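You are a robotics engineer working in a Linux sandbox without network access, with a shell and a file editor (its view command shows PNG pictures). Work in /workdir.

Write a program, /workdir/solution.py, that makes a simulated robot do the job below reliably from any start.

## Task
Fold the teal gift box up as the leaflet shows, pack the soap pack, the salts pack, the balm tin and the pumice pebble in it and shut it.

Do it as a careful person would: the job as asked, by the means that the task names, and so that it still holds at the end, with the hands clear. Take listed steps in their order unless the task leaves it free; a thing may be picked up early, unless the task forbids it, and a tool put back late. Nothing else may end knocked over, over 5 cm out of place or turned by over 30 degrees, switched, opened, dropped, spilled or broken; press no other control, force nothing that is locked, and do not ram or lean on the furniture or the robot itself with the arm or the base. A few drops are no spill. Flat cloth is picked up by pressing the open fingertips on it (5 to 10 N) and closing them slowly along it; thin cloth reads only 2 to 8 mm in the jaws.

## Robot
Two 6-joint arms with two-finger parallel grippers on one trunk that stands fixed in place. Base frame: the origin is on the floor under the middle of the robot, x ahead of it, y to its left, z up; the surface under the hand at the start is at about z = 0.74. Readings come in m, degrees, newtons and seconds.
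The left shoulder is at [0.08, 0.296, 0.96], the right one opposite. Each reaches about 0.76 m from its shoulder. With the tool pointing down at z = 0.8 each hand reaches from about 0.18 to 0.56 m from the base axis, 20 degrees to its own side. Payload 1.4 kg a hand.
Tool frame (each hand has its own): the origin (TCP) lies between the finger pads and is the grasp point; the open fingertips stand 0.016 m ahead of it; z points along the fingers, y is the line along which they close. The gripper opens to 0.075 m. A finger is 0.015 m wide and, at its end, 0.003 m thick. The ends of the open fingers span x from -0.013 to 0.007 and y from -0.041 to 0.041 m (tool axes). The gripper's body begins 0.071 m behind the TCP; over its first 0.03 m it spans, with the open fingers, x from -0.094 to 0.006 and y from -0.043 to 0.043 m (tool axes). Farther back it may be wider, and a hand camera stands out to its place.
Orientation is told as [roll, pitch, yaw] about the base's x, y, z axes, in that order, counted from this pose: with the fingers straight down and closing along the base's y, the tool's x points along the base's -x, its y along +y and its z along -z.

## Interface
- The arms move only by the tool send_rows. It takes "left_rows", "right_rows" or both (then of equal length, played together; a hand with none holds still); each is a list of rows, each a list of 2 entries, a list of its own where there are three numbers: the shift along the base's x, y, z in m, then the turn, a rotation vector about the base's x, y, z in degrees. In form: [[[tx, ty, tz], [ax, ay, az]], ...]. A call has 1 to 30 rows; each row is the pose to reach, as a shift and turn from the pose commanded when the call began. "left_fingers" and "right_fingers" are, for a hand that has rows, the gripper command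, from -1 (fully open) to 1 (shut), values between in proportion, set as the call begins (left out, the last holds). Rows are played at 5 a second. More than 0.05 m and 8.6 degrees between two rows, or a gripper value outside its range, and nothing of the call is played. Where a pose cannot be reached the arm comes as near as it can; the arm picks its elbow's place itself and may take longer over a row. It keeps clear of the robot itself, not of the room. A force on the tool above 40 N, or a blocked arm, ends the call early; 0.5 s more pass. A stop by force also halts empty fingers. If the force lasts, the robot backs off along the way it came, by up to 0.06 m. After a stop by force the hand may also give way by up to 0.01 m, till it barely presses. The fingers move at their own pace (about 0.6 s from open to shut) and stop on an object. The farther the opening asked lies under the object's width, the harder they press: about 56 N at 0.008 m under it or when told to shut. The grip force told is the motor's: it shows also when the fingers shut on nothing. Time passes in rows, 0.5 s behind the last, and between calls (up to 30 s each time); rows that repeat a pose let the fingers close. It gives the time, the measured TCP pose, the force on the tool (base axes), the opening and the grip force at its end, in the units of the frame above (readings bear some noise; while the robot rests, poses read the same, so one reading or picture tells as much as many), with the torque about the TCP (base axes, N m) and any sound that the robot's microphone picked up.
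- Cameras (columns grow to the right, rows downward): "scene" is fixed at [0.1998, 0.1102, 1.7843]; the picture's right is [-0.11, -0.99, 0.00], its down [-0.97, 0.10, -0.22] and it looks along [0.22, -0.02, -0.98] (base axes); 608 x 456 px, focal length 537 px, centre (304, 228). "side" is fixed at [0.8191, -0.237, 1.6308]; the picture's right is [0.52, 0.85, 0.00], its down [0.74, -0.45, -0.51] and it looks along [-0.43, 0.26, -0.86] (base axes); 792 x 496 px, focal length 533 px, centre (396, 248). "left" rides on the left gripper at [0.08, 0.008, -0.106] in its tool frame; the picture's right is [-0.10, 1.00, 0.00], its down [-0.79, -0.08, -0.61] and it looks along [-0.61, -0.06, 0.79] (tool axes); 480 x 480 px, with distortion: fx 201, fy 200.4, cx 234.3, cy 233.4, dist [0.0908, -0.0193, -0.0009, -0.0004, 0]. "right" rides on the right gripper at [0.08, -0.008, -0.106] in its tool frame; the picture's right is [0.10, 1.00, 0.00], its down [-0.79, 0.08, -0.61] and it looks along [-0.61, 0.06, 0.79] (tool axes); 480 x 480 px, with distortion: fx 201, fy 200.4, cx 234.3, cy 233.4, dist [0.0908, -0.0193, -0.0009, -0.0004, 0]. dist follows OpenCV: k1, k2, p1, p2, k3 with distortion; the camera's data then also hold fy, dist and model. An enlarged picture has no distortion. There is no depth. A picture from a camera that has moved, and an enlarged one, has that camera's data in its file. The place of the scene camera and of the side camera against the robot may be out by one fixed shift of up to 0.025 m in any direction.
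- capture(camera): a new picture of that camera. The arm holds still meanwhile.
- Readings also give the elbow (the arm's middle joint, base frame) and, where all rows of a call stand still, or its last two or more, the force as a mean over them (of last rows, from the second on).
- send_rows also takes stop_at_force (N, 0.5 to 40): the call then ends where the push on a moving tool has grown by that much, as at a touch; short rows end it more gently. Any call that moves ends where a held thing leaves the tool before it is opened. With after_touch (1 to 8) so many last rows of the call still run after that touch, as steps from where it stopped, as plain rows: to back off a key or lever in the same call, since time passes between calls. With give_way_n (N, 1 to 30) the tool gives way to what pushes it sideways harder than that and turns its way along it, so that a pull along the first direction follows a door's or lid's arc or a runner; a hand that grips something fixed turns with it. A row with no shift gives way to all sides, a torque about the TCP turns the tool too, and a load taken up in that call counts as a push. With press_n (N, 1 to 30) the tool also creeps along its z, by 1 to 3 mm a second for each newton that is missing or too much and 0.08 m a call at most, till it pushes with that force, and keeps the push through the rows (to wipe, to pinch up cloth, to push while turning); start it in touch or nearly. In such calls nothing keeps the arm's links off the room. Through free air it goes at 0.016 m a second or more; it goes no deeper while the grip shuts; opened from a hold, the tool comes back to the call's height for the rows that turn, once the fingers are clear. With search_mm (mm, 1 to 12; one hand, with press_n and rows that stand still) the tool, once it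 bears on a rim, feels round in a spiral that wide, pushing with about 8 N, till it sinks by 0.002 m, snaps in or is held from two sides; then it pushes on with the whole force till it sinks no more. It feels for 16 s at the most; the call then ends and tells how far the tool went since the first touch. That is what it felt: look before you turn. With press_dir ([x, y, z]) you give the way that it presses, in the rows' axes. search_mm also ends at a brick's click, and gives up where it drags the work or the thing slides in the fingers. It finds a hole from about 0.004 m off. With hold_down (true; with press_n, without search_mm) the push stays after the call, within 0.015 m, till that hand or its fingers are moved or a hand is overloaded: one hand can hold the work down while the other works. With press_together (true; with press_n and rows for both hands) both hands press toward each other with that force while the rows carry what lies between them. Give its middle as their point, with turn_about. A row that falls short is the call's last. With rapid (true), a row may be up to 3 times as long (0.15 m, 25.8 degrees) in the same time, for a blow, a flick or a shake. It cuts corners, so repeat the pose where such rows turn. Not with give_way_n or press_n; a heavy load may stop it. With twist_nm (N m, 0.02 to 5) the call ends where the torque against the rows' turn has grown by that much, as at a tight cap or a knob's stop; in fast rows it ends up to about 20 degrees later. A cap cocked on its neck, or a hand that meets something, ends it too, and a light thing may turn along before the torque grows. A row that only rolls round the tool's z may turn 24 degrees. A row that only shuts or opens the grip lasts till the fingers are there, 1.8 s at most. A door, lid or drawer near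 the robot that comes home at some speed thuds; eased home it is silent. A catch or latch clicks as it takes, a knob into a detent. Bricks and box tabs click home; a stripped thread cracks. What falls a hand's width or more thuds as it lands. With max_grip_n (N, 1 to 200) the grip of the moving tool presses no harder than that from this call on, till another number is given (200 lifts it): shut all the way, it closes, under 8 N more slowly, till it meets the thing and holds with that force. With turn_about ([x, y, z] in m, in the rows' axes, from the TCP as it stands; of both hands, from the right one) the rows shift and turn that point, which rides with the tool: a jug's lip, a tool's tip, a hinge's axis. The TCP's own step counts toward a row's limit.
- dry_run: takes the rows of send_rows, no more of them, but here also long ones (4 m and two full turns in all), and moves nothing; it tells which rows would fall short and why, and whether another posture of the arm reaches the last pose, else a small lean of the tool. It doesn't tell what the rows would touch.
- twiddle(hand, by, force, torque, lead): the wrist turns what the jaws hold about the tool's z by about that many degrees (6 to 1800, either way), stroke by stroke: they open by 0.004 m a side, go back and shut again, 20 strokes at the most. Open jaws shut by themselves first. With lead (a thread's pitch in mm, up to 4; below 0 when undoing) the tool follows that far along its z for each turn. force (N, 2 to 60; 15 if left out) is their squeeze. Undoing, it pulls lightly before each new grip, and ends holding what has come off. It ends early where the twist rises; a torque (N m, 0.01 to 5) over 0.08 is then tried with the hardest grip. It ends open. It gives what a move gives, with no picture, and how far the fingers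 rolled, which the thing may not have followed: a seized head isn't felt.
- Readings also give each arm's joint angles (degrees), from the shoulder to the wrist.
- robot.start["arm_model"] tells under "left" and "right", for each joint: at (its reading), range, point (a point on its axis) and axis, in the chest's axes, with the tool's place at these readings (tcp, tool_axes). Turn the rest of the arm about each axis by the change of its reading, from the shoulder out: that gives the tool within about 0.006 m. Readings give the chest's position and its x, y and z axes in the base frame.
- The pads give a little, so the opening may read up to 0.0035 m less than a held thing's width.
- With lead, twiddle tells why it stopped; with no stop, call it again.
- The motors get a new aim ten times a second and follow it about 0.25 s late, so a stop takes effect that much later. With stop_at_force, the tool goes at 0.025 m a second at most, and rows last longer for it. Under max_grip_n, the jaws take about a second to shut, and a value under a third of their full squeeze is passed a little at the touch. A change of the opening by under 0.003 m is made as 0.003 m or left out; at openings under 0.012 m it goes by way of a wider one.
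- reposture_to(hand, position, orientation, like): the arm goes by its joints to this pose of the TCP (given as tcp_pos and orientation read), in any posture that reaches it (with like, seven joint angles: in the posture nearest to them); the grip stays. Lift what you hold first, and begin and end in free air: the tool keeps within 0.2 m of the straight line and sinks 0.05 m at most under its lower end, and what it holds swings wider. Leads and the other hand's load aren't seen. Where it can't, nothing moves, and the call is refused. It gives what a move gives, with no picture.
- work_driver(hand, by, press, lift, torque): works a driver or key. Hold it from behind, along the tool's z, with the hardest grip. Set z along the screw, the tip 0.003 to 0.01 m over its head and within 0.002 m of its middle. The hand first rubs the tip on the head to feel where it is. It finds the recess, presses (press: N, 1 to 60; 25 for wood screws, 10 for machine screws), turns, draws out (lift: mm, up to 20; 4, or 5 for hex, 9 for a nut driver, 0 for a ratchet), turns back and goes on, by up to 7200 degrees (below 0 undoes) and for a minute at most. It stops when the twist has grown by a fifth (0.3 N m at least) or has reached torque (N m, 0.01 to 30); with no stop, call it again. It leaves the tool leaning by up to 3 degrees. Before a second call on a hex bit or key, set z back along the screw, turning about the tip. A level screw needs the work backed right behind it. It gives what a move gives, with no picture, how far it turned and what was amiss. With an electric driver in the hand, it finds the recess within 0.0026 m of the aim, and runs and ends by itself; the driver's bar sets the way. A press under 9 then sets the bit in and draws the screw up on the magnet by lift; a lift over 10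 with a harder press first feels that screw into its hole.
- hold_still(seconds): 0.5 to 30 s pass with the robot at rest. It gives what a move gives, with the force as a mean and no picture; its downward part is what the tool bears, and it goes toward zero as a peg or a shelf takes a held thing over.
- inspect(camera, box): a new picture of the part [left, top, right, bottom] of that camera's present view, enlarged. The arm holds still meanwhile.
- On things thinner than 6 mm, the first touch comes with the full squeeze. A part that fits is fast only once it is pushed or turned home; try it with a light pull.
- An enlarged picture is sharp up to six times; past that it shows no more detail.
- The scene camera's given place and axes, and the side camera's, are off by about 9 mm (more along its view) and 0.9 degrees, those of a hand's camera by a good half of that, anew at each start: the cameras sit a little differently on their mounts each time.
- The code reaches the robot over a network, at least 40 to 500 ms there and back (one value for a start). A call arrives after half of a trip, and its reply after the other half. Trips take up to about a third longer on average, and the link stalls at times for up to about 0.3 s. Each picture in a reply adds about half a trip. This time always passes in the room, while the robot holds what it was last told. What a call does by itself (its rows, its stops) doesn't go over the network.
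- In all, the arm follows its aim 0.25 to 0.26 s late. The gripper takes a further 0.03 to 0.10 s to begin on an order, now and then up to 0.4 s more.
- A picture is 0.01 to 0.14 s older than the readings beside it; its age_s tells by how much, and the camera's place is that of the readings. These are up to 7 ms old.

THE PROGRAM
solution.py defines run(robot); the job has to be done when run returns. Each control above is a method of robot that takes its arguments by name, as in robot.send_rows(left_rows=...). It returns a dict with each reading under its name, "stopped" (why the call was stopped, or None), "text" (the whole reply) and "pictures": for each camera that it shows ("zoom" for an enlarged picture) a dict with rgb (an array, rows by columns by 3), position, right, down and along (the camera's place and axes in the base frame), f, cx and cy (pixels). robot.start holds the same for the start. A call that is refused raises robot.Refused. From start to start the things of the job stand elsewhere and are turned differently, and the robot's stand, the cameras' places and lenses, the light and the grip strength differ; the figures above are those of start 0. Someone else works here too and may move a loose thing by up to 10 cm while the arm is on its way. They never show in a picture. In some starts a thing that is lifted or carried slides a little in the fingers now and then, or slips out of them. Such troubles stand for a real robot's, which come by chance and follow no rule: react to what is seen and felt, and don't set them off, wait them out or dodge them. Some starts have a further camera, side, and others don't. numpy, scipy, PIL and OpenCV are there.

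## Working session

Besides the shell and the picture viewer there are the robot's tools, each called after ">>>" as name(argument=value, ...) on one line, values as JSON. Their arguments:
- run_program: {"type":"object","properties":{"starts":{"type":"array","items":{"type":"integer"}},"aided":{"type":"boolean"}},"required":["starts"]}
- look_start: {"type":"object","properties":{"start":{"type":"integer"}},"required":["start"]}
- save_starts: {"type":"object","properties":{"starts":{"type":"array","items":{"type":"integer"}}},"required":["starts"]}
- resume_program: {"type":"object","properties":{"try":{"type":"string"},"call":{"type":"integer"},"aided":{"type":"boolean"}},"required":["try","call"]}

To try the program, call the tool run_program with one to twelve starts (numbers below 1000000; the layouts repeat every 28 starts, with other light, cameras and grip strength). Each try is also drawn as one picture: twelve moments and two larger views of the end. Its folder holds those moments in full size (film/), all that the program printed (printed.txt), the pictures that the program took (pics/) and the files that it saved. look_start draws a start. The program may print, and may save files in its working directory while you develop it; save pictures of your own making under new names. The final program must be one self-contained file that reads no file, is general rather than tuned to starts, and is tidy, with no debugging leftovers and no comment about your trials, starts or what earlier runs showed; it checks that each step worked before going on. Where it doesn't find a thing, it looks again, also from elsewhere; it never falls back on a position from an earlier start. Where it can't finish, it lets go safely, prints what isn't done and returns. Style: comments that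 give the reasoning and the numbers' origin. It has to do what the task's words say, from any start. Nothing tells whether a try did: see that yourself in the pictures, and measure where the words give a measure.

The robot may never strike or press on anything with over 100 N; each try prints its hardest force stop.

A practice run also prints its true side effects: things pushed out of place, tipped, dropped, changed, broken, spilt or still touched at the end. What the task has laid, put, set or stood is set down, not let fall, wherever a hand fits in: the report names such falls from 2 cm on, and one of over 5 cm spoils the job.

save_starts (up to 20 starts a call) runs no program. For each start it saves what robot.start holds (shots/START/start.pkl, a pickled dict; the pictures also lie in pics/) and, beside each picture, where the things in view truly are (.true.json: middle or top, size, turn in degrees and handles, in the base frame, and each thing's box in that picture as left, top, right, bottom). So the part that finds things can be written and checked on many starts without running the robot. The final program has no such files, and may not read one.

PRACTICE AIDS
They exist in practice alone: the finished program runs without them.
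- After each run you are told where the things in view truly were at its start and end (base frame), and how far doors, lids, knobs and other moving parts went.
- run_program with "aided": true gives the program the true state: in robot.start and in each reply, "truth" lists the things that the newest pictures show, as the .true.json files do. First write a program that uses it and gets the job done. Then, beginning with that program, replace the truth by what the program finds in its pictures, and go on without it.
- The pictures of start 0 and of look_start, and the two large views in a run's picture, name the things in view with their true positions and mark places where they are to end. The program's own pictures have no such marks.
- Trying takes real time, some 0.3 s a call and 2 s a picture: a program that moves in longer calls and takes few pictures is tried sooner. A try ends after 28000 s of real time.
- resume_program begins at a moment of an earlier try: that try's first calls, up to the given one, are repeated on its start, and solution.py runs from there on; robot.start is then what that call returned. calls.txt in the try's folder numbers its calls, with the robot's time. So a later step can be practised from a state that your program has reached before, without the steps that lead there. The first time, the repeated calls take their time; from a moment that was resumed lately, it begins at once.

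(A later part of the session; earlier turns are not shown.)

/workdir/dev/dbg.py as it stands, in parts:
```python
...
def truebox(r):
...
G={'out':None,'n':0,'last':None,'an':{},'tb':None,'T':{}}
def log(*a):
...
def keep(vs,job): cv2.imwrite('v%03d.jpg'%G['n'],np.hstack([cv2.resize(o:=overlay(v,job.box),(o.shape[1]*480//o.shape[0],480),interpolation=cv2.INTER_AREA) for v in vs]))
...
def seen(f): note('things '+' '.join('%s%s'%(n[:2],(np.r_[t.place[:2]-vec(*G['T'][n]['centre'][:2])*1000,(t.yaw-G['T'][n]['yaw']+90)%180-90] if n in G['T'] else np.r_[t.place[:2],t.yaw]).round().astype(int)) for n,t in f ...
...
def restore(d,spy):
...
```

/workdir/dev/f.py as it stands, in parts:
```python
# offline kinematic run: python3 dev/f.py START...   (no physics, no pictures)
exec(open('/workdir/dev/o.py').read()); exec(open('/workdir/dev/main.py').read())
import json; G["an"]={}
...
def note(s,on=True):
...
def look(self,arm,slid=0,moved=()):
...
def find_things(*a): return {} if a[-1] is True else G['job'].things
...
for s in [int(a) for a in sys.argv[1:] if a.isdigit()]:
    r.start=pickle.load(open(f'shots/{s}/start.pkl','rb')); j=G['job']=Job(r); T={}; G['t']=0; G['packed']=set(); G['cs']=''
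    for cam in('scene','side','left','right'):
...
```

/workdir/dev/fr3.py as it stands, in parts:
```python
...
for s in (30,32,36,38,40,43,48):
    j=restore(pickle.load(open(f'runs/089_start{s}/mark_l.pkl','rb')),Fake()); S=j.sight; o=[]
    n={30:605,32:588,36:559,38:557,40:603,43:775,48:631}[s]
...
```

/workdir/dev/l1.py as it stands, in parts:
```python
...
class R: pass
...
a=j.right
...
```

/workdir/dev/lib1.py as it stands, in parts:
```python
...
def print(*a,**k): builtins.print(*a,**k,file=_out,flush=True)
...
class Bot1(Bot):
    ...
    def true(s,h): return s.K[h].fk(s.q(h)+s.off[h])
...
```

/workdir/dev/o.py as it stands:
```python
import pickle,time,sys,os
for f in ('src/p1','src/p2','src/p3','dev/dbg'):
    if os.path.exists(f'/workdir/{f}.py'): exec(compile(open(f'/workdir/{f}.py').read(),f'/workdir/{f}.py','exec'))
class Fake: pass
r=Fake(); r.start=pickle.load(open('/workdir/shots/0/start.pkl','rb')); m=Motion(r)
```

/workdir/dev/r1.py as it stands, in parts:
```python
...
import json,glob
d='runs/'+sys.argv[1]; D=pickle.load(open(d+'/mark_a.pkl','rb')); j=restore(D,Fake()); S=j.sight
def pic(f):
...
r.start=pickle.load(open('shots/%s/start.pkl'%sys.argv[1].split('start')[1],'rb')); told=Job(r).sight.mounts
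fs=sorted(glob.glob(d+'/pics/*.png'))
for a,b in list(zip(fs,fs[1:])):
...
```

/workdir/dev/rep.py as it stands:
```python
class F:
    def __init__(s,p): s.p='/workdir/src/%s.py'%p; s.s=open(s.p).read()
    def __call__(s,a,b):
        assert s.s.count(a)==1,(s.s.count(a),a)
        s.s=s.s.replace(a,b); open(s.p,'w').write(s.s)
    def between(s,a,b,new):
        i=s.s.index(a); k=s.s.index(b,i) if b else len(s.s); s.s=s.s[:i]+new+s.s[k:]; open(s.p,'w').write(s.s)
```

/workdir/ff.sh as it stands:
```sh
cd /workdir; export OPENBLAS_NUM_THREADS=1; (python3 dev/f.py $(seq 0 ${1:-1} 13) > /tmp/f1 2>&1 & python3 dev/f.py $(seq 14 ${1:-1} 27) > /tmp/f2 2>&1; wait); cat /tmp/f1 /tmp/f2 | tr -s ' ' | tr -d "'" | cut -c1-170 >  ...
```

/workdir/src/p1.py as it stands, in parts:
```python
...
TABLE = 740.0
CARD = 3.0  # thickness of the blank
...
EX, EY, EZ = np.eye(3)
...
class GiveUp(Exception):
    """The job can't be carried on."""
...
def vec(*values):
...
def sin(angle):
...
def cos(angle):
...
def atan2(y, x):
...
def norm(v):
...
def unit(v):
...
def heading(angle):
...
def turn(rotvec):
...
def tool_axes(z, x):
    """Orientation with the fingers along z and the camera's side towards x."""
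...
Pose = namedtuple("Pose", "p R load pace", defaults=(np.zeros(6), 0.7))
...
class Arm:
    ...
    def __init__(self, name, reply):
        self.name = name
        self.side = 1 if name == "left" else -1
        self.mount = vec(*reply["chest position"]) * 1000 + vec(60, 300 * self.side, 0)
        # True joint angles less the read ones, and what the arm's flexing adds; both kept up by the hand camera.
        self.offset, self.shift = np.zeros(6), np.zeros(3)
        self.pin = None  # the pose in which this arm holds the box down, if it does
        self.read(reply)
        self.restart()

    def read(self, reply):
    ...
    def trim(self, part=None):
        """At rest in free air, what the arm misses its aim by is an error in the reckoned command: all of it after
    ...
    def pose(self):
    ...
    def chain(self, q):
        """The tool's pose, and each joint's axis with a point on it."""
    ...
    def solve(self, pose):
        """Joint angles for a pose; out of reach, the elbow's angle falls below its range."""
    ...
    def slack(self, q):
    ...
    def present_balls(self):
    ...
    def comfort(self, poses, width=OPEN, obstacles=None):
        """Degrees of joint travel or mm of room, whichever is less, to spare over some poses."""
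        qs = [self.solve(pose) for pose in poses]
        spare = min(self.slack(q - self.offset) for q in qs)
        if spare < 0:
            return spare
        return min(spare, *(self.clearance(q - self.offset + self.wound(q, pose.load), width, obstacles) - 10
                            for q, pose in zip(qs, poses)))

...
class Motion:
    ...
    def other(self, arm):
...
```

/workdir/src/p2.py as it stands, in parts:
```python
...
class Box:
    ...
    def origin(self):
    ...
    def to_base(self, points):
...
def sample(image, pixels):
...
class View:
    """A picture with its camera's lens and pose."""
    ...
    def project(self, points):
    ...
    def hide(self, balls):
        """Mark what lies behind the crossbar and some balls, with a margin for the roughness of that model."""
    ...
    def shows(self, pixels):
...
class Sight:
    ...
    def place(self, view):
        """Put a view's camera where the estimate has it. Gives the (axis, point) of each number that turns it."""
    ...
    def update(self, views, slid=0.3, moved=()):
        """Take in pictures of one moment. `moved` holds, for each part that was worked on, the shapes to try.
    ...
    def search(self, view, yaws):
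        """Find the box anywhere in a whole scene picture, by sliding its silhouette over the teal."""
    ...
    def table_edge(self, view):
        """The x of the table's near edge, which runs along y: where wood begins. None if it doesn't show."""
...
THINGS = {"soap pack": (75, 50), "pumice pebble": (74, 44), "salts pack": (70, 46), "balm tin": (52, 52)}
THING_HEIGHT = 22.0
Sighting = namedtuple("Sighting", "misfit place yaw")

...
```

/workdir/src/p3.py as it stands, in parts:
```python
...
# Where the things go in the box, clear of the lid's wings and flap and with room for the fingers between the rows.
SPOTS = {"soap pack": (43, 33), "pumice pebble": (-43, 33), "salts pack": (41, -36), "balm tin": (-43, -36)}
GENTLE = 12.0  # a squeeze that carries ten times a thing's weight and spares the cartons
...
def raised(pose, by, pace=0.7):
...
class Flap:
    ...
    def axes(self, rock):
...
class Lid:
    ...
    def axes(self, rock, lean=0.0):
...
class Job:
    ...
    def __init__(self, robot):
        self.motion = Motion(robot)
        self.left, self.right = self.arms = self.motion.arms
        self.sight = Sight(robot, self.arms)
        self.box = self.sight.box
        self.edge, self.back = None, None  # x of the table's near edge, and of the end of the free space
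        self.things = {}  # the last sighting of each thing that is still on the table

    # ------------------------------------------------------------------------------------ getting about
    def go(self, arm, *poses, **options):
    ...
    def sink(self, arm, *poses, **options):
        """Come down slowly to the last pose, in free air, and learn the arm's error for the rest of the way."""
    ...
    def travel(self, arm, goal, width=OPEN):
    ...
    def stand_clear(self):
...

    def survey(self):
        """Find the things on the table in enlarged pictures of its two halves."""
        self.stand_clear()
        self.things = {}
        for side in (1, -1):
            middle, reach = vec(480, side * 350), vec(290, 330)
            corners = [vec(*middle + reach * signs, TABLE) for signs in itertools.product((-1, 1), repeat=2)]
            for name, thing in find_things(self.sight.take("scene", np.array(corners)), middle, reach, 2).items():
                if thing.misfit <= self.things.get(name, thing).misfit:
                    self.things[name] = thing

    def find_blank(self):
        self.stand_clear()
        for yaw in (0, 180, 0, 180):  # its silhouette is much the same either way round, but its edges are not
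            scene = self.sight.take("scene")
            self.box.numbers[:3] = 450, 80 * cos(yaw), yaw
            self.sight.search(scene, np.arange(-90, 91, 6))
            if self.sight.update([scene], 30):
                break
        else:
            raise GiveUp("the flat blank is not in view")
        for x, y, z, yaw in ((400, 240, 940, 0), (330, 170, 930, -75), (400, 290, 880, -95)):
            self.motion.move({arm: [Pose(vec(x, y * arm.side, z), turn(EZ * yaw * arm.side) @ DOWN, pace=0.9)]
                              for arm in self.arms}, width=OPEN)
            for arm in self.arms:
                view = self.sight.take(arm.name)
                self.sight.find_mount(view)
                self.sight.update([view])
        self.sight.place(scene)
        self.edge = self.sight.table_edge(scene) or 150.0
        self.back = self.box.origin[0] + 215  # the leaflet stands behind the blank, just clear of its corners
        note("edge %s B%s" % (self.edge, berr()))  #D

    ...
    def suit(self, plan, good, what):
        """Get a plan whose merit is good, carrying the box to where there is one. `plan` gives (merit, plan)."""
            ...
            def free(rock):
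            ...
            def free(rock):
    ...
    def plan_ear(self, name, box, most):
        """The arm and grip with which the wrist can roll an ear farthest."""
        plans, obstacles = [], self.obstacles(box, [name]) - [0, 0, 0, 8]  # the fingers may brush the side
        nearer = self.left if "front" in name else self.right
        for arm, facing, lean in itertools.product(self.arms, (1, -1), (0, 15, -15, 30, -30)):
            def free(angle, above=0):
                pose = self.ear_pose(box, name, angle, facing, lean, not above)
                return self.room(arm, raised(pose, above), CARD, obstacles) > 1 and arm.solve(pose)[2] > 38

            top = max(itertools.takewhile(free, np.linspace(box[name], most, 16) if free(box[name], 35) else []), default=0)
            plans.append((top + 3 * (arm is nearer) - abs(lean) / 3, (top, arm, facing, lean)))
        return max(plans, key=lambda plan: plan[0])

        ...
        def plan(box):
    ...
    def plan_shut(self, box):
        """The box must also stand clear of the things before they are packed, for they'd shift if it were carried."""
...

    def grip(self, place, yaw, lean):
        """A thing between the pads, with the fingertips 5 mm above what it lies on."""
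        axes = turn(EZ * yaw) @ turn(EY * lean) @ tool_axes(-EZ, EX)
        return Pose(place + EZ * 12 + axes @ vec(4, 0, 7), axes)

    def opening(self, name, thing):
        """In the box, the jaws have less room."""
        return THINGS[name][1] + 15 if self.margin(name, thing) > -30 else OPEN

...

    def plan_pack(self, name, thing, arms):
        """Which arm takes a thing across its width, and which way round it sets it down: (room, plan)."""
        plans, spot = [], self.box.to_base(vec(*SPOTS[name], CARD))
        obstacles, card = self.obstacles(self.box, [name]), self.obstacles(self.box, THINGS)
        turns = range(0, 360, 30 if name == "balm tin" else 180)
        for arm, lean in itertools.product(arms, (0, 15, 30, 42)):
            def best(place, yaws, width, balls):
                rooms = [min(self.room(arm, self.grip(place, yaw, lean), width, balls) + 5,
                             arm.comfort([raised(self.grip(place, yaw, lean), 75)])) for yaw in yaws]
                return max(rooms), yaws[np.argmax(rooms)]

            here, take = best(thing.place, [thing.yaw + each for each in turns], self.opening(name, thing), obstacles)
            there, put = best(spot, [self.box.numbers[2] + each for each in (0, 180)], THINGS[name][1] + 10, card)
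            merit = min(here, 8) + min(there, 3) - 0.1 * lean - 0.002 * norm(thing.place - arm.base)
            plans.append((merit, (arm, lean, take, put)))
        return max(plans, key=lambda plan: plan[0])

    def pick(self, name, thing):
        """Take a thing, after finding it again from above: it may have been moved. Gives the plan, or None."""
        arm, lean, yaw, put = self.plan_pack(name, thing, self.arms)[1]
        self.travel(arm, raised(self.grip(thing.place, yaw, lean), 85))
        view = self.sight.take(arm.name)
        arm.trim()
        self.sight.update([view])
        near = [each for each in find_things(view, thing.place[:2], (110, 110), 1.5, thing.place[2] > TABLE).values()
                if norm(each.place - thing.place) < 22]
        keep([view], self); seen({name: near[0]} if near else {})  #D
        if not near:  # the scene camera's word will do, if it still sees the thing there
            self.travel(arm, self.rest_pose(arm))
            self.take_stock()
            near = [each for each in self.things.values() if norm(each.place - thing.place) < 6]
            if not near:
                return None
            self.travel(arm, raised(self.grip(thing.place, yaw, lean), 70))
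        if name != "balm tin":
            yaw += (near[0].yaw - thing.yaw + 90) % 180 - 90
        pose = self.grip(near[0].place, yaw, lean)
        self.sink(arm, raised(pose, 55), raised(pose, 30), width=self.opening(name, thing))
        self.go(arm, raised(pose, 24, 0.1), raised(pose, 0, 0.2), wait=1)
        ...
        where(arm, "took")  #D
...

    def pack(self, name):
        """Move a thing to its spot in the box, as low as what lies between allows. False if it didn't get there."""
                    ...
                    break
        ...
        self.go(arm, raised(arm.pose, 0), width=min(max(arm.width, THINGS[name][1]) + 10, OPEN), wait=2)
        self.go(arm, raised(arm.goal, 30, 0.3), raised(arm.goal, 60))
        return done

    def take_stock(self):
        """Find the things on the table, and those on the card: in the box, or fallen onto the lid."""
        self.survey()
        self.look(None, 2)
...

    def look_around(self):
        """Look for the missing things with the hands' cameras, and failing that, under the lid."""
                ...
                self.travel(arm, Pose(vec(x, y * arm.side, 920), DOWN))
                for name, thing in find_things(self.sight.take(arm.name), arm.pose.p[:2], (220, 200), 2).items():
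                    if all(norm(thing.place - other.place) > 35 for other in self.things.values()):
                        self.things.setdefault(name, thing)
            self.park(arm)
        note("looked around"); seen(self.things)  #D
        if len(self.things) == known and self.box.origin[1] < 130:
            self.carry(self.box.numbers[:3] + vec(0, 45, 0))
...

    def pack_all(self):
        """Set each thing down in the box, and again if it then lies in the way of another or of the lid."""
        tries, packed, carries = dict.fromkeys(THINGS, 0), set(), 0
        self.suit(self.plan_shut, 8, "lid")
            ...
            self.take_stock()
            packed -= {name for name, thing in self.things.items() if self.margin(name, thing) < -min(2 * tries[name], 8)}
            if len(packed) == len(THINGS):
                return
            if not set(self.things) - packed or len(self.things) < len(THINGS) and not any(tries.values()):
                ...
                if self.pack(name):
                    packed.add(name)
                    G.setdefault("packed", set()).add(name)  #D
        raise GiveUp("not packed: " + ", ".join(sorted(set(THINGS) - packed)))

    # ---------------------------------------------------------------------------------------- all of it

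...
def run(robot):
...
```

```bash
cd /workdir
cat > dev/ds.py <<'E'
# dataset for the things' finder: (kind,start,picture path,eye,axes,free,middle,reach,truth{name:(x,y,yaw)},edge)
exec(open('/workdir/dev/o.py').read())
import json,glob,re
from PIL import Image
def load(p):
    d=json.load(open(p[:-4]+'.json')); d['rgb']=np.array(Image.open(p).convert('RGB')); return d
def truth(s):
    T={}
    for k in range(s%28,100,28):
        for f in glob.glob(f'shots/{k}/pics/*.true.json'): T.update({t['name']:t for t in json.load(open(f))['things']})
    return {n:vec(T[n]['centre'][0]*1000,T[n]['centre'][1]*1000,T[n]['yaw']) for n in THINGS},truebox({'truth':T.values()})[0]
D=[]
def add(kind,s,p,v,mid,reach,T,edge): D.append(dict(kind=kind,s=s,p=p,cam=v.camera,eye=v.eye,axes=v.axes,free=np.packbits(v.free),mid=mid,reach=reach,T=T,edge=edge))
for s in range(100):
    r.start=pickle.load(open(f'shots/{s}/start.pkl','rb')); j=Job(r); S=j.sight; T,B=truth(s); v=S.scene; v.hide(np.vstack([a.present_balls() for a in j.arms]))
    j.box.numbers[:3]=450,80,0; S.search(v,np.arange(-90,91,6)); ok=S.update([v],30); e=j.box.numbers[:3]-B
    if S.matched<.7 or abs(e).max()>35: print('blank',s,ok,S.matched,e)
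    add('start',s,f'shots/{s}/pics/000_scene.png',v,(460,0),(270,620),{n:t+[*e[:2],0] for n,t in T.items()},S.table_edge(v) or 150)
for d in sorted(glob.glob('runs/089_*')+glob.glob('runs/09?_*')):
    s=int(d.split('start')[1]); T,B=truth(s)
    if not os.path.exists(d+'/mark_a.pkl'): continue
    def mk(k): return restore(pickle.load(open(f'{d}/mark_{k}.pkl','rb')),Fake())
    j=mk('a'); S=j.sight; e=j.box.numbers[:3]-B; T={n:t+[*e[:2],0] for n,t in T.items()}
    P=sorted(glob.glob(d+'/pics/*.png'),key=lambda p:int(os.path.basename(p).split('_')[0]))
    Z=[p for p in P if 'zoom' in p and norm(vec(*json.load(open(p[:-4]+'.json'))['position'])*1000-S.scene.told_eye)<5]
    def sv(p): v=View('scene',load(p)); j.sight.place(v); v.hide(np.vstack([a.present_balls() for a in j.arms])); return v
    for p,side in zip(Z,(1,-1)): add('half',s,p,sv(p),(480,side*350),(290,330),{n:t for n,t in T.items() if t[1]*side>0},j.edge)
    if os.path.exists(d+'/mark_l.pkl') or s in(43,):
        j=mk('l' if s!=43 else 'k'); H=[p for p in P if 'left' in p]; last=P.index(H[-1 if s!=38 else -2])-2 if s!=43 else -1
        if s==43: j.box.numbers[:3]=407,48,-6
        sp=SPOTS if s!=43 else {'salts pack':(43,33),'pumice pebble':(-43,33),'balm tin':(-43,-36)}
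        add('box',s,P[last],sv(P[last]),j.box.to_base(EY*-110)[:2],(190,260),{n:vec(*j.box.to_base(vec(*sp[n],0))[:2],j.box.numbers[2]) for n in sp},j.edge)
    if os.path.exists(d+'/mark_k.pkl'):
        j=mk('k'); n0=G['n']; S=j.sight
        for p in P:
            cam=p.split('_')[-1][:-4]
            if cam in S.arms and int(os.path.basename(p).split('_')[0])>n0*1.08:
                v=View(cam,load(p)); a,(eye,axes)=S.arms[cam],S.told_mounts[cam]; a.width=75
                a.joints=a.solve(Pose(v.eye-v.axes@axes.T@eye+a.shift,v.axes@axes.T)); S.place(v); v.hide(a.present_balls())
                c=a.pose.p-a.pose.R@vec(4,0,7); near={n:t for n,t in T.items() if norm(t[:2]-c[:2])<25}
                if near and abs(c[2]-837)<12: add('hand',s,p,v,c[:2],(75,75),near,j.edge)
pickle.dump(D,open('ds.pkl','wb')); import collections; print(collections.Counter(d['kind'] for d in D))
E
time python3 dev/ds.py
```

```text
blank 9 True 0.8820960698689956 [ 35.3 -21.5   0.5]
blank 18 True 0.9513677811550152 [36.3  7.5 -0.4]
blank 63 True 0.8344827586206897 [-8.8 36.8  0.7]
Counter({'start': 100, 'hand': 60, 'half': 38, 'box': 15})
real	0m36.886s
user	0m35.238s
sys	0m0.438s
```

```bash
cd /workdir; cat > dev/dl.py <<'E'
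exec(open('/workdir/dev/o.py').read())
import json,glob
from PIL import Image
def load(p):
    d=json.load(open(p[:-4]+'.json')); d['rgb']=np.array(Image.open(p).convert('RGB')); return d
D=pickle.load(open('/workdir/ds.pkl','rb'))
def vw(d):
    v=View(d['cam'],load(d['p'])); v.eye,v.axes=d['eye'],d['axes']; v.free=np.unpackbits(d['free'])[:v.free.size].reshape(v.free.shape); return v
def crop(v,xy,R=56,st=1.6):
    g=np.arange(-R,R,st); return sample(v.rgb,v.project(np.stack(np.broadcast_arrays(xy[0]+g,xy[1]-g[:,None],763.),-1))).astype('u1')
def sheet(ims,cols):
    ims=ims+[ims[0]*0]*(-len(ims)%cols); cv2.imwrite('/workdir/pics/m.png',np.vstack([np.hstack(ims[i:i+cols]) for i in range(0,len(ims),cols)])[...,::-1])
E
cat > /tmp/t.py <<'E'
exec(open('/workdir/dev/dl.py').read())
ims=[]
for k,n in (('half',54),('box',36),('hand',54)):
    ims+=[crop(vw(d),t) for d in D if d['kind']==k for t in d['T'].values()][-n:]
sheet(ims,18)
E
python3 /tmp/t.py
```

```text
(no output)
```

View /workdir/pics/m.png

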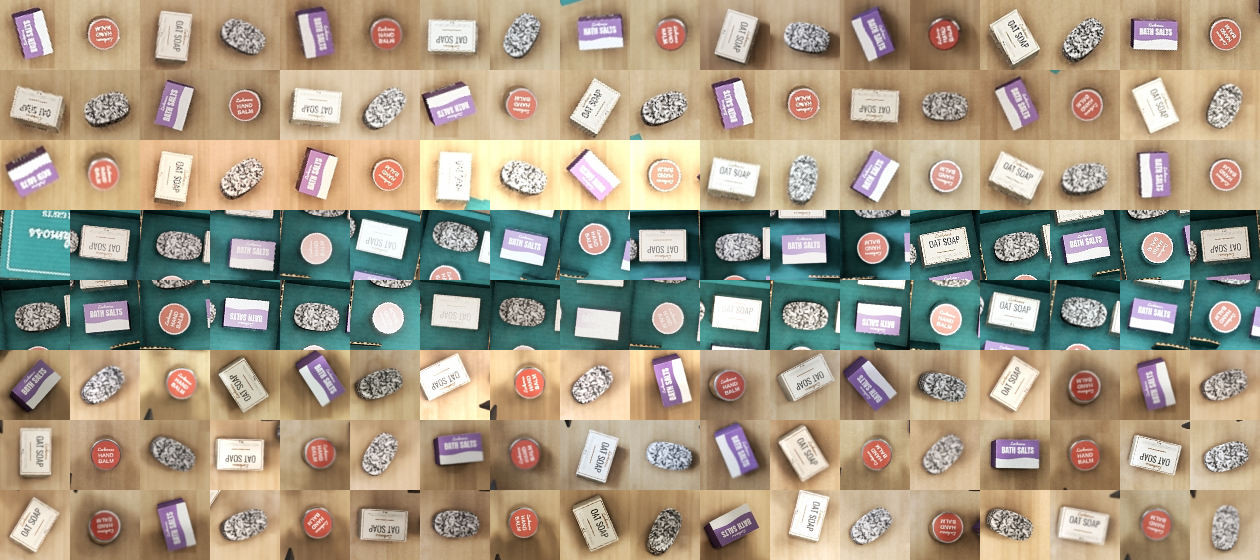

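```bash
cd /workdir; cp src/p2.py bak/p2_090.py; cp src/p3.py bak/p3_090.py; cat > /tmp/e.py <<'E'
exec(open('/workdir/dev/rep.py').read()); rep=F('p2')
rep.between('Sighting = namedtuple','', '''Sighting = namedtuple("Sighting", "score place yaw")


def rim(name, yaw):
    """Points round a thing's top, and the heading across its edge at each. All four are superellipses."""
    half, power = vec(*THINGS[name]) / 2 - 0.5, {"balm tin": 2, "pumice pebble": 2.4}.get(name, 30)
    rays = np.array([heading(angle)[:2] for angle in np.arange(5.6, 360, 11.25)])
    points = rays / (np.abs(rays) ** power).sum(1, keepdims=True) ** (1 / power)
    x, y = (np.sign(points) * np.abs(points) ** (power - 1) / half).T
    return points * half @ turn(EZ * yaw)[:2, :2].T, atan2(y, x) + yaw


class Overhead:
    """Part of a picture, redrawn as from straight above at the height of the things' tops.

    Glare and overexposure can bleach the things white, so they are found by their outlines. Colour only tells the
    two packs apart, and rules out the box's own corners.
    """

    STEP = 1.5  # mm per pixel
    HEADINGS = np.arange(0, 180, 6)

    def __init__(self, view, middle, reach):
        xs, ys = (np.arange(c - r, c + r, self.STEP) for c, r in zip(middle, reach))
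        pixels = view.project(np.stack(np.broadcast_arrays(xs, ys[:, None], TABLE + THING_HEIGHT), -1))
        self.corner, self.shown = vec(xs[0], ys[0]), view.shows(pixels).astype(np.float32)
        self.vote, self.rgb = sample(view.vote, pixels), cv2.GaussianBlur(np.log(sample(view.rgb, pixels) + 25), (0, 0), 0.7)
        # The pebble's speckles hide its edge, unless brightness is left out.
        hue = cv2.GaussianBlur(self.rgb - self.rgb.mean(-1, keepdims=True), (0, 0), 0.8)
        self.hue_edges = self.edges(hue, 0.008)
        self.all_edges = np.maximum(self.edges(self.rgb, 0.07), 0.8 * self.hue_edges)

    def edges(self, image, faint):
        """For each heading, how clearly an edge runs across it (0 to 1). A faint slope per pixel counts half."""
        dx, dy = (cv2.Scharr(image, -1, *order) / 32 for order in ((1, 0), (0, 1)))
        across = np.array([norm(dx * float(cos(angle)) + dy * float(sin(angle))) for angle in self.HEADINGS])
        along = np.roll(across, len(across) // 2, 0)
        return np.maximum(across - along, 0) / (across + faint) * self.shown

    def outlines(self, name):
        """The best few matches of a thing's outline: score, pixel and yaw."""
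        edges = self.hue_edges if name == "pumice pebble" else self.all_edges
        yaws, margin = self.HEADINGS[:1] if name == "balm tin" else self.HEADINGS, 30
        height, width = np.subtract(self.shown.shape, 2 * margin)
        scores = np.zeros((len(yaws), height, width), np.float32)
        for score, yaw in zip(scores, yaws):
            points, headings = rim(name, yaw)
            for (u, v), angle in zip(np.rint(points / self.STEP).astype(int) + margin, headings):
                score += edges[round(angle / 6) % len(edges), v:v + height, u:u + width] / len(points)
        best = scores.max(0)
        for _ in range(8):
            _, score, _, (u, v) = cv2.minMaxLoc(best)
            weights = scores[:, v, u] ** 12  # to tell the yaw between the ones that were tried
            yield score, vec(u, v) + margin, atan2(weights @ sin(2 * yaws), weights @ cos(2 * yaws)) / 2
            cv2.circle(best, (u, v), 15, 0, -1)

    def looks(self, name, pixel, yaw):
        """What the colours in and round an outline add to its score."""
        points = rim(name, yaw)[0] / self.STEP
        inside = pixel + points * np.linspace(0.2, 0.8, 6)[:, None, None]
        around = pixel + points + unit(points) * vec(7, 10)[:, None, None]
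        red, green, blue = np.moveaxis(sample(self.rgb, inside), -1, 0)
        purple = np.ptp(np.percentile(red + blue - 2 * green, (12, 80)))
        speckle = np.median(np.abs(np.diff(green, axis=0)))
        return purple, speckle, (sample(self.vote, inside) > 0.6).mean(), (np.abs(sample(self.vote, around)) > 0.15).mean(), sample(self.shown, inside).mean()
''')
E
python3 /tmp/e.py; cat > dev/ft.py <<'E'
exec(open('/workdir/dev/dl.py').read())
R=[]; t0=time.time()
for i,d in enumerate(D):
    if i%2!=int(sys.argv[1]) or d['kind']=='box' and d['s']==38: continue
    o=Overhead(vw(d),d['mid'],np.maximum(d['reach'],90))
    for n in THINGS:
        for sc,px,yaw in o.outlines(n):
            xy=o.corner+px*o.STEP; who=[k for k,t in d['T'].items() if norm(t[:2]-xy)<(22 if k==n else 35)]
            R.append(dict(i=i,kind=d['kind'],n=n,sc=sc,xy=xy,yaw=yaw,who=who[0] if who else None,f=o.looks(n,px,yaw)))
pickle.dump(R,open(f'/tmp/R{sys.argv[1]}.pkl','wb')); print(time.time()-t0)
E
export OPENBLAS_NUM_THREADS=1; python3 dev/ft.py 0 & python3 dev/ft.py 1; wait; cat > dev/fs.py <<'E'
exec(open('/workdir/dev/dl.py').read())
R=sum((pickle.load(open(f'/tmp/R{k}.pkl','rb')) for k in (0,1)),[])
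R=[x for x in R if x['f'][4]>.97 and x['f'][2]<.15 and x['xy'][0]>D[x['i']]['edge'] and norm(abs(x['xy'])-(60,300))<640]
def pc(a): return ' '.join('%.2f'%x for x in np.percentile(a,(0,3,50,97,100)))
for n in THINGS:
    for w in [*THINGS,None]:
        X=[x for x in R if x['n']==n and x['who']==w]
        if X: print(n[:4],str(w)[:4],len(X),'| sc',pc([x['sc'] for x in X]),*(['| purple',pc([x['f'][0] for x in X]),'| speck',pc([x['f'][1] for x in X]),'| ring',pc([x['f'][3] for x in X])] if w==n else []))
E
python3 dev/fs.py
```

```text
49.871488094329834
50.957680225372314
soap soap 126 | sc 0.27 0.31 0.70 0.86 0.88 | purple 0.00 0.01 0.01 0.05 0.07 | speck 0.00 0.01 0.03 0.06 0.09 | ring 0.69 0.84 1.00 1.00 1.00
soap pumi 178 | sc 0.21 0.22 0.41 0.55 0.64
soap salt 202 | sc 0.28 0.31 0.68 0.77 0.79
soap balm 78 | sc 0.19 0.21 0.29 0.40 0.43
soap None 381 | sc 0.17 0.20 0.39 0.53 0.76
pumi soap 114 | sc 0.19 0.21 0.38 0.46 0.48
pumi pumi 150 | sc 0.24 0.26 0.75 0.85 0.86 | purple 0.01 0.01 0.01 0.09 0.11 | speck 0.03 0.05 0.11 0.19 0.21 | ring 0.84 0.88 1.00 1.00 1.00
pumi salt 206 | sc 0.23 0.27 0.51 0.58 0.62
pumi balm 265 | sc 0.20 0.26 0.45 0.50 0.55
pumi None 273 | sc 0.18 0.20 0.26 0.45 0.53
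salt soap 192 | sc 0.23 0.26 0.52 0.66 0.68
salt pumi 196 | sc 0.21 0.22 0.46 0.58 0.62
salt salt 153 | sc 0.31 0.35 0.71 0.84 0.88 | purple 0.01 0.08 0.38 0.59 0.65 | speck 0.00 0.03 0.05 0.09 0.14 | ring 0.81 0.87 1.00 1.00 1.00
salt balm 77 | sc 0.21 0.22 0.28 0.40 0.43
salt None 355 | sc 0.20 0.21 0.38 0.53 0.62
balm soap 204 | sc 0.15 0.17 0.36 0.42 0.44
balm pumi 291 | sc 0.15 0.17 0.47 0.55 0.58
balm salt 264 | sc 0.18 0.21 0.37 0.41 0.45
balm balm 143 | sc 0.16 0.20 0.65 0.85 0.89 | purple 0.02 0.08 0.21 0.46 0.54 | speck 0.01 0.03 0.11 0.16 0.17 | ring 0.70 1.00 1.00 1.00 1.00
balm None 251 | sc 0.14 0.15 0.19 0.35 0.39
```

```bash
cd /workdir; cat > /tmp/e.py <<'E'
exec(open('/workdir/dev/rep.py').read()); rep=F('p2')
rep.between('    def looks(self, name, pixel, yaw):','', '''    def sightings(self):
        """Each (name, sighting) that could be true: an outline round something that isn't card, on wood or card."""
        for name in THINGS:
            for score, pixel, yaw in self.outlines(name):
                points = rim(name, yaw)[0] / self.STEP
                inside = pixel + points * np.linspace(0.2, 0.8, 6)[:, None, None]
                around = sample(self.vote, pixel + points + unit(points) * vec(7, 10)[:, None, None])
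                red, green, blue = np.moveaxis(sample(self.rgb, inside), -1, 0)
                purple = np.ptp(np.percentile(red + blue - 2 * green, (12, 80)))  # against the pack's own white
                score += np.interp(purple, (0.05, 0.25), {"salts pack": (0, 0.15), "soap pack": (0, -0.3)}.get(name, (0, 0)))
                whole = sample(self.shown, inside).mean() > 0.97 and (sample(self.vote, inside) > 0.6).mean() < 0.15
                if whole and (np.abs(around) > 0.15).mean() > 0.6:
                    level = TABLE + CARD * ((around > 0.6).mean() > 0.6)
                    yield name, Sighting(score, vec(*self.corner + pixel * self.STEP, level), yaw)


def likeliest(sightings, expected):
    """One sighting of each thing, and no two in one place. A thing is most likely where it was last seen or put."""
    def merit(item):
        name, thing = item
        return thing.score + 0.17 * (name in expected and norm(thing.place - expected[name]) < 28)

    things = {}
    for name, thing in sorted(sightings, key=merit, reverse=True):
        # True outlines score 0.6 to 0.9; wood grain, shadows and parts of other outlines hardly over 0.5.
        if merit((name, thing)) > 0.57 and all(norm(thing.place - other.place) > 40 for other in things.values()):
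            things.setdefault(name, thing)
    return things
''')
E
python3 /tmp/e.py; cat > dev/ft.py <<'E'
exec(open('/workdir/dev/dl.py').read())
R={}
for i,d in enumerate(D):
    if i%2!=int(sys.argv[1]) or d['kind']=='box' and d['s']==38: continue
    v=vw(d); o=Overhead(v,d['mid'],np.maximum(d['reach'],90))
    vis={n:v.shows(v.project(np.c_[rim(n,t[2])[0]*1.15+t[:2],np.full(32,762)])).all() for n,t in d['T'].items()}
    R[i]=[(n,tuple(t)) for n,t in o.sightings()],vis
pickle.dump(R,open(f'/tmp/R{sys.argv[1]}.pkl','wb'))
E
cat > dev/fs.py <<'E'
exec(open('/workdir/dev/dl.py').read())
R={}; [R.update(pickle.load(open(f'/tmp/R{k}.pkl','rb'))) for k in (0,1)]
import collections; S=collections.defaultdict(list); ims=[]; FP=[]
for i,(c,vis) in sorted(R.items()):
    d=D[i]; c=[(n,Sighting(*t)) for n,t in c if t[1][0]>d['edge'] and norm(abs(t[1][:2])-(60,300))<640]; f=likeliest(c,{})
    FP+=[(round(t.score,2),n[:2],d['kind'],d['s']) for n,t in c if all(norm(t.place[:2]-x[:2])>40 for x in d['T'].values())]
    for n in THINGS:
        t=d['T'].get(n)
        if n in f and t is not None and norm(f[n].place[:2]-t[:2])<22: S[d['kind'],n[:4]].append([f[n].score,norm(f[n].place[:2]-t[:2]),0 if n=='balm tin' else abs((f[n].yaw-t[2]+90)%180-90)]); assert (f[n].place[2]>740)==(d['kind']=='box')
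        elif n in f: print('WRONG',d['kind'],d['s'],n,'%.2f'%f[n].score,f[n].place); ims.append(crop(vw(d),f[n].place))
        elif t is not None and vis[n]: print('miss',d['kind'],d['s'],n,[round(x.score,2) for k,x in c if k==n and norm(x.place[:2]-t[:2])<22]); ims.append(crop(vw(d),t))
for k,v in sorted(S.items()): v=np.array(v); print(*k,len(v),'sc %.2f %.2f'%(v[:,0].min(),np.median(v[:,0])),'err %.0f %.0f'%(np.median(v[:,1]),v[:,1].max()),'yaw %.0f %.0f'%(np.median(v[:,2]),v[:,2].max()))
print(*sorted(FP)[-8:])
if ims: sheet(ims,14)
E
export OPENBLAS_NUM_THREADS=1; python3 dev/ft.py 0 & python3 dev/ft.py 1; wait; python3 dev/fs.py | sed 's/np.float64//g'
```

```text
miss start 18 balm tin [(0.57)]
miss start 21 balm tin [(0.56)]
miss start 22 balm tin [(0.47)]
miss start 24 soap pack [(0.54)]
WRONG hand 38 soap pack 0.76 [358.1 291.1 740. ]
miss box 43 pumice pebble []
miss box 43 salts pack []
miss box 43 balm tin []
WRONG half 34 soap pack 0.58 [ 371.5 -605.   740. ]
WRONG half 45 soap pack 0.60 [ 418. -602.  740.]
box balm 13 sc 0.80 0.84 err 5 10 yaw 0 0
box pumi 13 sc 0.74 0.84 err 5 14 yaw 1 3
box salt 13 sc 0.86 0.96 err 7 18 yaw 1 1
box soap 12 sc 0.80 0.84 err 4 12 yaw 0 4
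half balm 19 sc 0.61 0.68 err 4 9 yaw 0 0
half pumi 19 sc 0.71 0.76 err 4 7 yaw 1 3
half salt 19 sc 0.83 0.87 err 3 9 yaw 0 2
half soap 19 sc 0.66 0.73 err 2 7 yaw 1 1
hand balm 16 sc 0.62 0.65 err 5 10 yaw 0 0
hand pumi 17 sc 0.79 0.81 err 5 9 yaw 1 1
hand salt 11 sc 0.86 0.88 err 5 14 yaw 1 3
hand soap 15 sc 0.68 0.75 err 4 20 yaw 1 10
start balm 83 sc 0.57 0.64 err 4 12 yaw 0 0
start pumi 78 sc 0.59 0.75 err 4 8 yaw 1 5
start salt 93 sc 0.77 0.86 err 3 11 yaw 1 2
start soap 56 sc 0.60 0.69 err 2 10 yaw 1 2
((0.56), 'so', 'half', 46) ((0.57), 'sa', 'half', 45) ((0.57), 'sa', 'start', 23) ((0.57), 'sa', 'start', 83) ((0.58), 'so', 'half', 34) ((0.6), 'so', 'half', 45) ((0.61), 'sa', 'half', 45) ((0.62), 'sa', 'half', 34)
```

View /workdir/pics/m.png

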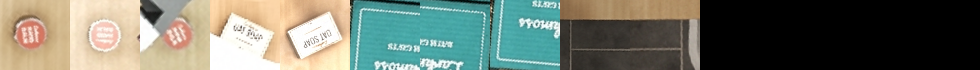

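```bash
cd /workdir; cat > /tmp/e.py <<'E'
exec(open('/workdir/dev/rep.py').read()); rep=F('p2')
rep('''        for name in THINGS:
            for score, pixel, yaw in self.outlines(name):''','''        wood = min(np.percentile(self.vote, 20) / 2, -0.1)
        # What a score gains without and with purple. The tin's bright rim blurs its edge.
        gains = {"soap pack": (0, -0.3), "salts pack": (0, 0.15), "balm tin": (0.08, 0.08), "pumice pebble": (0, 0)}
        for name in THINGS:
            for score, pixel, yaw in self.outlines(name):''')
rep('''{"salts pack": (0, 0.15), "soap pack": (0, -0.3)}.get(name, (0, 0)))''','gains[name])')
rep('''(np.abs(around) > 0.15).mean() > 0.6:''','''((around < wood) | (around > 0.4)).mean() > 0.6:''')
rep=F('p1')
rep('''        spare = min(self.slack(q - self.offset) for q in qs)
        if spare < 0:
            return spare
''','''        spare = min(self.slack(q - self.offset) for q in qs)
        short = max((norm(self.chain(q)[0].p - pose.p) for q, pose in zip(qs, poses) if q[2] < self.LOW[2]), default=0)
        if spare < short:
            return spare - short
''')
rep=F('p3')
rep('''        self.things = {}  # the last sighting of each thing that is still on the table
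''','''        self.things = {}  # the things that the last look showed
        self.expected = {}  # where each thing was last seen or put
        self.packed = set()
''')
rep.between('    def survey(self):','    def find_blank(self):','''    def sightings(self, view, middle, reach):
        """What may be the things in a part of a picture, on the table and not far beyond the arms' reach."""
        return [(name, thing) for name, thing in Overhead(view, middle, reach).sightings()
                if thing.place[0] > self.edge and min(norm(thing.place - arm.base) for arm in self.arms) < 720]

    def survey(self):
        """Find the things, in the box or out of it, in enlarged pictures of the table's two ends and its middle."""
        self.stand_clear()
        self.look(None, 2)
        sightings, reach = [], vec(300, 270)
        for middle in vec((480, 400), (480, 0), (480, -400)):
            corners = [vec(*middle + reach * signs, TABLE) for signs in itertools.product((-1, 1), repeat=2)]
            sightings += self.sightings(self.sight.take("scene", np.array(corners)), middle, reach)
        self.things = likeliest(sightings, self.expected)
        self.expected.update({name: thing.place for name, thing in self.things.items()})
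        seen(self.things); note(" ".join("%s:%.0f" % (n[:2], self.margin(n, t)) for n, t in self.things.items()))  #D

''')
rep.between('    def take_stock(self):','    def look_around(self):','')
rep.s=rep.s.replace('self.take_stock()','self.survey()')
rep('''                for name, thing in find_things(self.sight.take(arm.name), arm.pose.p[:2], (220, 200), 2).items():
                    if all(norm(thing.place - other.place) > 35 for other in self.things.values()):
                        self.things.setdefault(name, thing)
''','''                sightings = self.sightings(self.sight.take(arm.name), arm.pose.p[:2], (260, 240))
                self.things = likeliest([*self.things.items(), *sightings], self.expected)
''')
rep('''        if len(self.things) == known and self.box.origin[1] < 130:''','''        if len(self.things) == known and self.box.origin[1] < 130 and not self.packed:''')
rep.between('    def grip(self, place, yaw, lean):','    def opening(','''    def grip(self, place, yaw, lean, rock=0.0):
        """A thing between the pads, with the fingertips 5 mm above what it lies on, or the lower one if they rock."""
        axes = turn(EZ * yaw) @ turn(EX * rock) @ turn(EY * lean) @ tool_axes(-EZ, EX)
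        return Pose(place + EZ * (12 + 30 * abs(sin(rock))) + axes @ vec(4, 0, 7), axes)

''')
rep.between('    def plan_pack(self, name, thing, arms):','        self.sink(arm, raised(pose, 55), raised(pose, 30), width=self.opening','''    def plan_pack(self, name):
        """Which arm takes a thing across its width, how, and which way round it sets it down: (merit, plan).

        To reach far, the hand leans along the thing. It may also rock across it and stand askew a little, as
        the thing lines up with the closing pads.
        """
        plans, thing, spot = [], self.things[name], self.box.to_base(vec(*SPOTS[name], CARD))
        obstacles, card = self.obstacles(self.box, [name]), self.obstacles(self.box, THINGS)
        ways = list(itertools.product(*((range(0, 360, 30), (0,), (0,)) if name == "balm tin" else
                                        ((0, 180), (0, 18, -18), (0, 10, -10)))))
        for arm, lean in itertools.product(self.arms, (0, 15, 30, 42)):
            def room(pose, width, balls, enough):
                spare = min(self.room(arm, pose, width, balls) + 5, arm.comfort([raised(pose, 75)]), enough)
                return spare - 0.3 * max(50 - arm.solve(pose)[2], 0)  # a straight arm doesn't land truly

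            here, take, rock = max((room(self.grip(thing.place, yaw, lean, rock), self.opening(name, thing), obstacles, 8)
                                    - abs(skew) / 5 - abs(rock) / 5, yaw, rock)
                                   for way, skew, rock in ways for yaw in [thing.yaw + way + skew])
            there, put = max((room(self.grip(spot, yaw, lean), THINGS[name][1] + 10, card, 3), yaw)
                             for yaw in self.box.numbers[2] + vec(0, 180))
            plans.append((here + there - 0.1 * lean - 0.002 * norm(thing.place - arm.base), (arm, lean, take, rock, put)))
        return max(plans, key=lambda plan: plan[0])

    def pick(self, name, thing):
        """Take a thing, after finding it again from above: it may have been moved. Gives the plan, or None."""
        arm, lean, yaw, rock, put = self.plan_pack(name)[1]
        note("pick %s lean %d skew %.0f rock %d" % (arm.name, lean, (yaw - thing.yaw + 90) % 180 - 90, rock))  #D
        self.travel(arm, raised(self.grip(thing.place, yaw, lean, rock), 80))
        view = self.sight.take(arm.name)
        arm.trim()
        self.sight.update([view])
        found = likeliest(self.sightings(view, thing.place[:2], (130, 130)), self.expected)
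        near = [each for each in found.values() if norm(each.place - thing.place) < 22]
        keep([view], self); seen({name: near[0]} if near else {})  #D
        self.expected.pop(name, None)
        if not near:  # the scene camera's word will do, if it still sees the thing there
            self.survey()
            near = [each for each in self.things.values() if norm(each.place - thing.place) < 6]
            if not near:
                return None
            self.travel(arm, raised(self.grip(thing.place, yaw, lean, rock), 70))
        if name != "balm tin":
            yaw += (near[0].yaw - thing.yaw + 90) % 180 - 90
        pose = self.grip(vec(*near[0].place[:2], thing.place[2]), yaw, lean, rock)
''')
rep('''        self.go(arm, raised(arm.goal, 30, 0.3), raised(arm.goal, 60))
        return done
''','''        self.go(arm, raised(arm.goal, 30, 0.3), raised(arm.goal, 60))
        if done:
            self.expected[name] = spot().p
        return done
''')
rep.between('        tries, packed, carries =','    # ---------------------------------------------------------------------------------------- all of it','''        tries, packed, carries = dict.fromkeys(THINGS, 0), self.packed, 0
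        for _ in range(16):
            self.survey()
            packed -= {name for name, thing in self.things.items() if self.margin(name, thing) < -min(2 * tries[name], 8)}
            packed |= {name for name, thing in self.things.items() if self.margin(name, thing) > 0 and name in self.laid}
            if len(packed) == len(THINGS):
                return
            if not set(self.things) - packed or len(self.things) < len(THINGS) and not any(tries.values()) and not carries:
                self.look_around()
            if carries < 3 and self.plan_shut(self.box)[0] < (-8 if packed else 6):
                carries += 1
                self.suit(self.plan_shut, 8, "lid")
                continue
            merits = {name: self.plan_pack(name)[0] for name in self.things if name not in packed}
            name = max((name for name in merits if merits[name] > -45), default=None,  # the others are out of reach
                       key=lambda name: merits[name] + 30 * (self.things[name].place[2] > TABLE) - 8 * tries[name])
            if name:
                note("pack %s %.0f" % (name, merits[name]))  #D
                tries[name] += 1
                self.laid.discard(name)
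                if self.pack(name):
                    packed.add(name)
                    self.laid.add(name)
                    G.setdefault("packed", set()).add(name)  #D
        raise GiveUp("not packed: " + ", ".join(sorted(set(THINGS) - packed)))

''')
# simpler bookkeeping: one set of things that were set down in the box
rep('''        tries, packed, carries = dict.fromkeys(THINGS, 0), self.packed, 0''','''        tries, carries = dict.fromkeys(THINGS, 0), 0''')
rep('''            packed -= {name for name, thing in self.things.items() if self.margin(name, thing) < -min(2 * tries[name], 8)}
            packed |= {name for name, thing in self.things.items() if self.margin(name, thing) > 0 and name in self.laid}
''','''            packed = self.laid - {name for name, thing in self.things.items()
                                  if self.margin(name, thing) < -min(1 + 2 * tries[name], 8)}
''')
rep('''                    packed.add(name)
''','')
rep('''        self.packed = set()
''','''        self.laid = set()  # those that were felt to come down on the box's floor
''')
rep('not self.packed','not self.laid')
rep('''        for arm, facing, lean in itertools.product(self.arms, (1, -1), (0, 15, -15, 30, -30)):''','''        # The left hand, when it pins the box for a stiff ear, leaves the right one no room at the front.
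        arms = [nearer] if "front" in name and box[name] < 15 else self.arms
        for arm, facing, lean in itertools.product(arms, (1, -1), (0, 15, -15, 30, -30)):''')
E
python3 /tmp/e.py
sed -i "s/d\['s'\]==38: continue/('089_start38' in d['p'] or '089_start43' in d['p']): continue/" dev/ft.py; export OPENBLAS_NUM_THREADS=1; python3 dev/ft.py 0 & python3 dev/ft.py 1; wait; sed -i 's/(60,300))<640/(60,300))<686/' dev/fs.py; python3 dev/fs.py | sed 's/np.float64//g' | grep -v ' sc '; sed -n '/MARK e/,$p' runs/090_start39/out.txt | tr -s ' ' | sed 's/ B\[.*\]//' | cut -c1-125 | head -48
```

```text
miss start 22 balm tin [(0.55)]
miss start 24 soap pack [(0.54)]
WRONG hand 38 soap pack 0.76 [358.1 291.1 740. ]
((0.51), 'so', 'half', 30) ((0.51), 'so', 'start', 33) ((0.52), 'sa', 'start', 33) ((0.53), 'pu', 'start', 31) ((0.53), 'sa', 'half', 33) ((0.54), 'so', 'half', 33) ((0.55), 'so', 'start', 97) ((0.56), 'sa', 'start', 97)
MARK e 207 T534 [383. 45. -2.]
207 flap inner wall left c[ 0. 146.5] f[-1. -0.] lean -12 0..55 
212 pinch -4.7 slid 7 w60 g5 t0 I(-14 0) nbe92/86
 >> 213 row 17 (left): lost
213 rock w32 g0 t50 I(-5 5) wt11/0
219 pinch -1.5 slid 2 w64 g6 t2 I(-19 -2) wt14/0 iw2/14 ns86/85 nfe83/85
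220 rock w47 g14 t50 I(-9 -1) wt51/0 iw16/14 nbe92/86
225 flap inner wall left c[-22. 146.5] f[-1. -0.] lean -12 0..55 wt24/0 iw6/37 ns86/86 nbe92/85
231 up w16 g12 t0 I(3 19) wt36/0 iw20/34 ns86/85 nfe82/86
232 weak 50 l p[-14 144 30] e[ 8 -3 6] w5.1 g7 F[ 1 1 -3] wt48/0 iw33/34
233 weak 200 l p[-14 144 30] e[ 8 -3 6] w5.1 g6 F[ 1 1 -3] iw32/34
234 grasp w2 g44 t-1 I(-5 28) wt52/0 iw35/34 nfe82/86
236 over w2 g44 t54 I(-23 14) wt41/0 iw104/34
241 free wt28/0 iw61/91 nfe82/85
MARK f 241 T619 [389. 50. -1.]
246 flap inner wall left c[-30. 146.5] f[-1. -0.] lean 0 0..40 ffe86/88
252 up w14 g1 t1 I(-1 6) wt27/0 iw59/92
253 grasp w2 g54 t-1 I(-4 17) fw13/0 wt26/0 iw50/92
254 front up l p[-30 108 56] e[ 0 -3 -8] w2.1 g54 F[-10 8 -5] fw66/0 wt21/0 iw37/92 ns84/85 nfe86/85
262 rest l p[-55 152 88] e[0 1 1] w75.0 g0 F[0 2 4] fw32/36 wt22/0 iw49/67 ffe87/89 nfe83/86
 >> 263 row 7 (left): 59 N 
266 B2 l p[-58 93 43] e[-3 15 0] w48.6 g53 F[-4 9 1] fw47/36 wt-3/0 iw91/67
269 D l p[-56 98 25] e[-1 15 10] w48.6 g52 F[-7 -2 24] fw56/36 wt27/0 iw95/67 ns90/85 nfe88/86
275 rolled fw32/35 wt14/6 iw61/68 lf50/51 fs?/90 fbe?/94 ns?/87 nfe83/86 nbe?/85
275 flap lid flap right c[ 0. -312.6] f[-1. 0.] lean 0 0..60 
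281 up w14 g1 t-0 I(-1 6) fw?/34 wt?/6 lf69/51 fs89/90 ffe?/89 fbe94/94 ns87/87 nfe?/86 nbe91/85
282 grasp w2 g54 t-0 I(-1 19) lf86/51
284 carried [400. 47.9 -12.3] to [406. 50. -13.] lf86/88 nfe?/85 nbe91/86
286 carried [406.8 50.1 -12.9] to [406. 50. -13.] fw?/30 wt?/8 ffe?/88 nbe91/90
290 free lf50/52
297 rest l p[-61 159 81] e[0 0 0] w74.4 g0 F[0 1 4] fw31/33 wt14/10 iw61/64 lf?/51 ffe86/88 nfe83/84
300 B2 l p[-59 70 49] e[-4 -9 6] w30.0 g2 F[-3 3 3] fw88/33 wt20/10 iw80/64 ffe90/88 ns84/87 nfe89/84
303 D l p[-57 77 12] e[-2 -6 -3] w8.7 g54 F[ 1 -4 5] fw91/33 wt57/10 iw122/64 ns88/87
308 stop r p[31 64 12] e[ 4 -1 0] w26.7 g0 F[3 1 8] wt59/10 iw120/64
314 press 15 l p[-55 73 53] e[ 0 -1 2] w0.0 g38 F[ 0 2 17] wt63/10 iw113/64
315 press 22 l p[-56 74 51] e[-1 -1 0] w0.0 g38 F[ 0 1 22] wt70/10 iw107/64
316 press 27 l p[-59 74 48] e[-4 0 -3] w0.0 g39 F[-1 2 27] 
317 press 32 l p[-60 74 47] e[-5 0 -4] w0.0 g39 F[ 0 1 31] iw106/64
318 press 37 l p[-60 75 46] e[-5 0 -5] w0.0 g38 F[-1 2 36] 
326 rolled fw52/54 wt40/36 iw70/77 lf50/51 fs?/90 ffe?/88 fbe?/93 ns?/87 nfe85/84 nbe?/90
326 flap lid flap right c[ 40. -312.6] f[-1. 0.] lean 0 0..60 
332 up w14 g0 t-0 I(-2 6) fw?/54 wt?/37 iw?/77 lf69/51 fs89/90 fbe94/93 ns87/87 nbe91/90
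333 grasp w2 g54 t-0 I(-1 19) lf86/51
335 carried [373.9 153.2 -19.1] to [378. 155. -20.] fw?/51 wt39/35 iw69/75 lf87/90 fs?/90 ns?/87
337 carried [377. 154.5 -20.2] to [378. 155. -20.] 
341 free lf50/52 nfe84/82
348 rest l p[-54 145 89] e[ 0 -1 1] w74.7 g0 F[0 1 2] fw50/52 iw69/70 lf?/52 fs89/90 ffe86/87 ns86/88
351 B2 l p[-59 70 47] e[-4 -9 4] w30.3 g0 F[0 4 4] fw90/52 fs88/90 ffe90/87 ns85/88 nfe92/82
```

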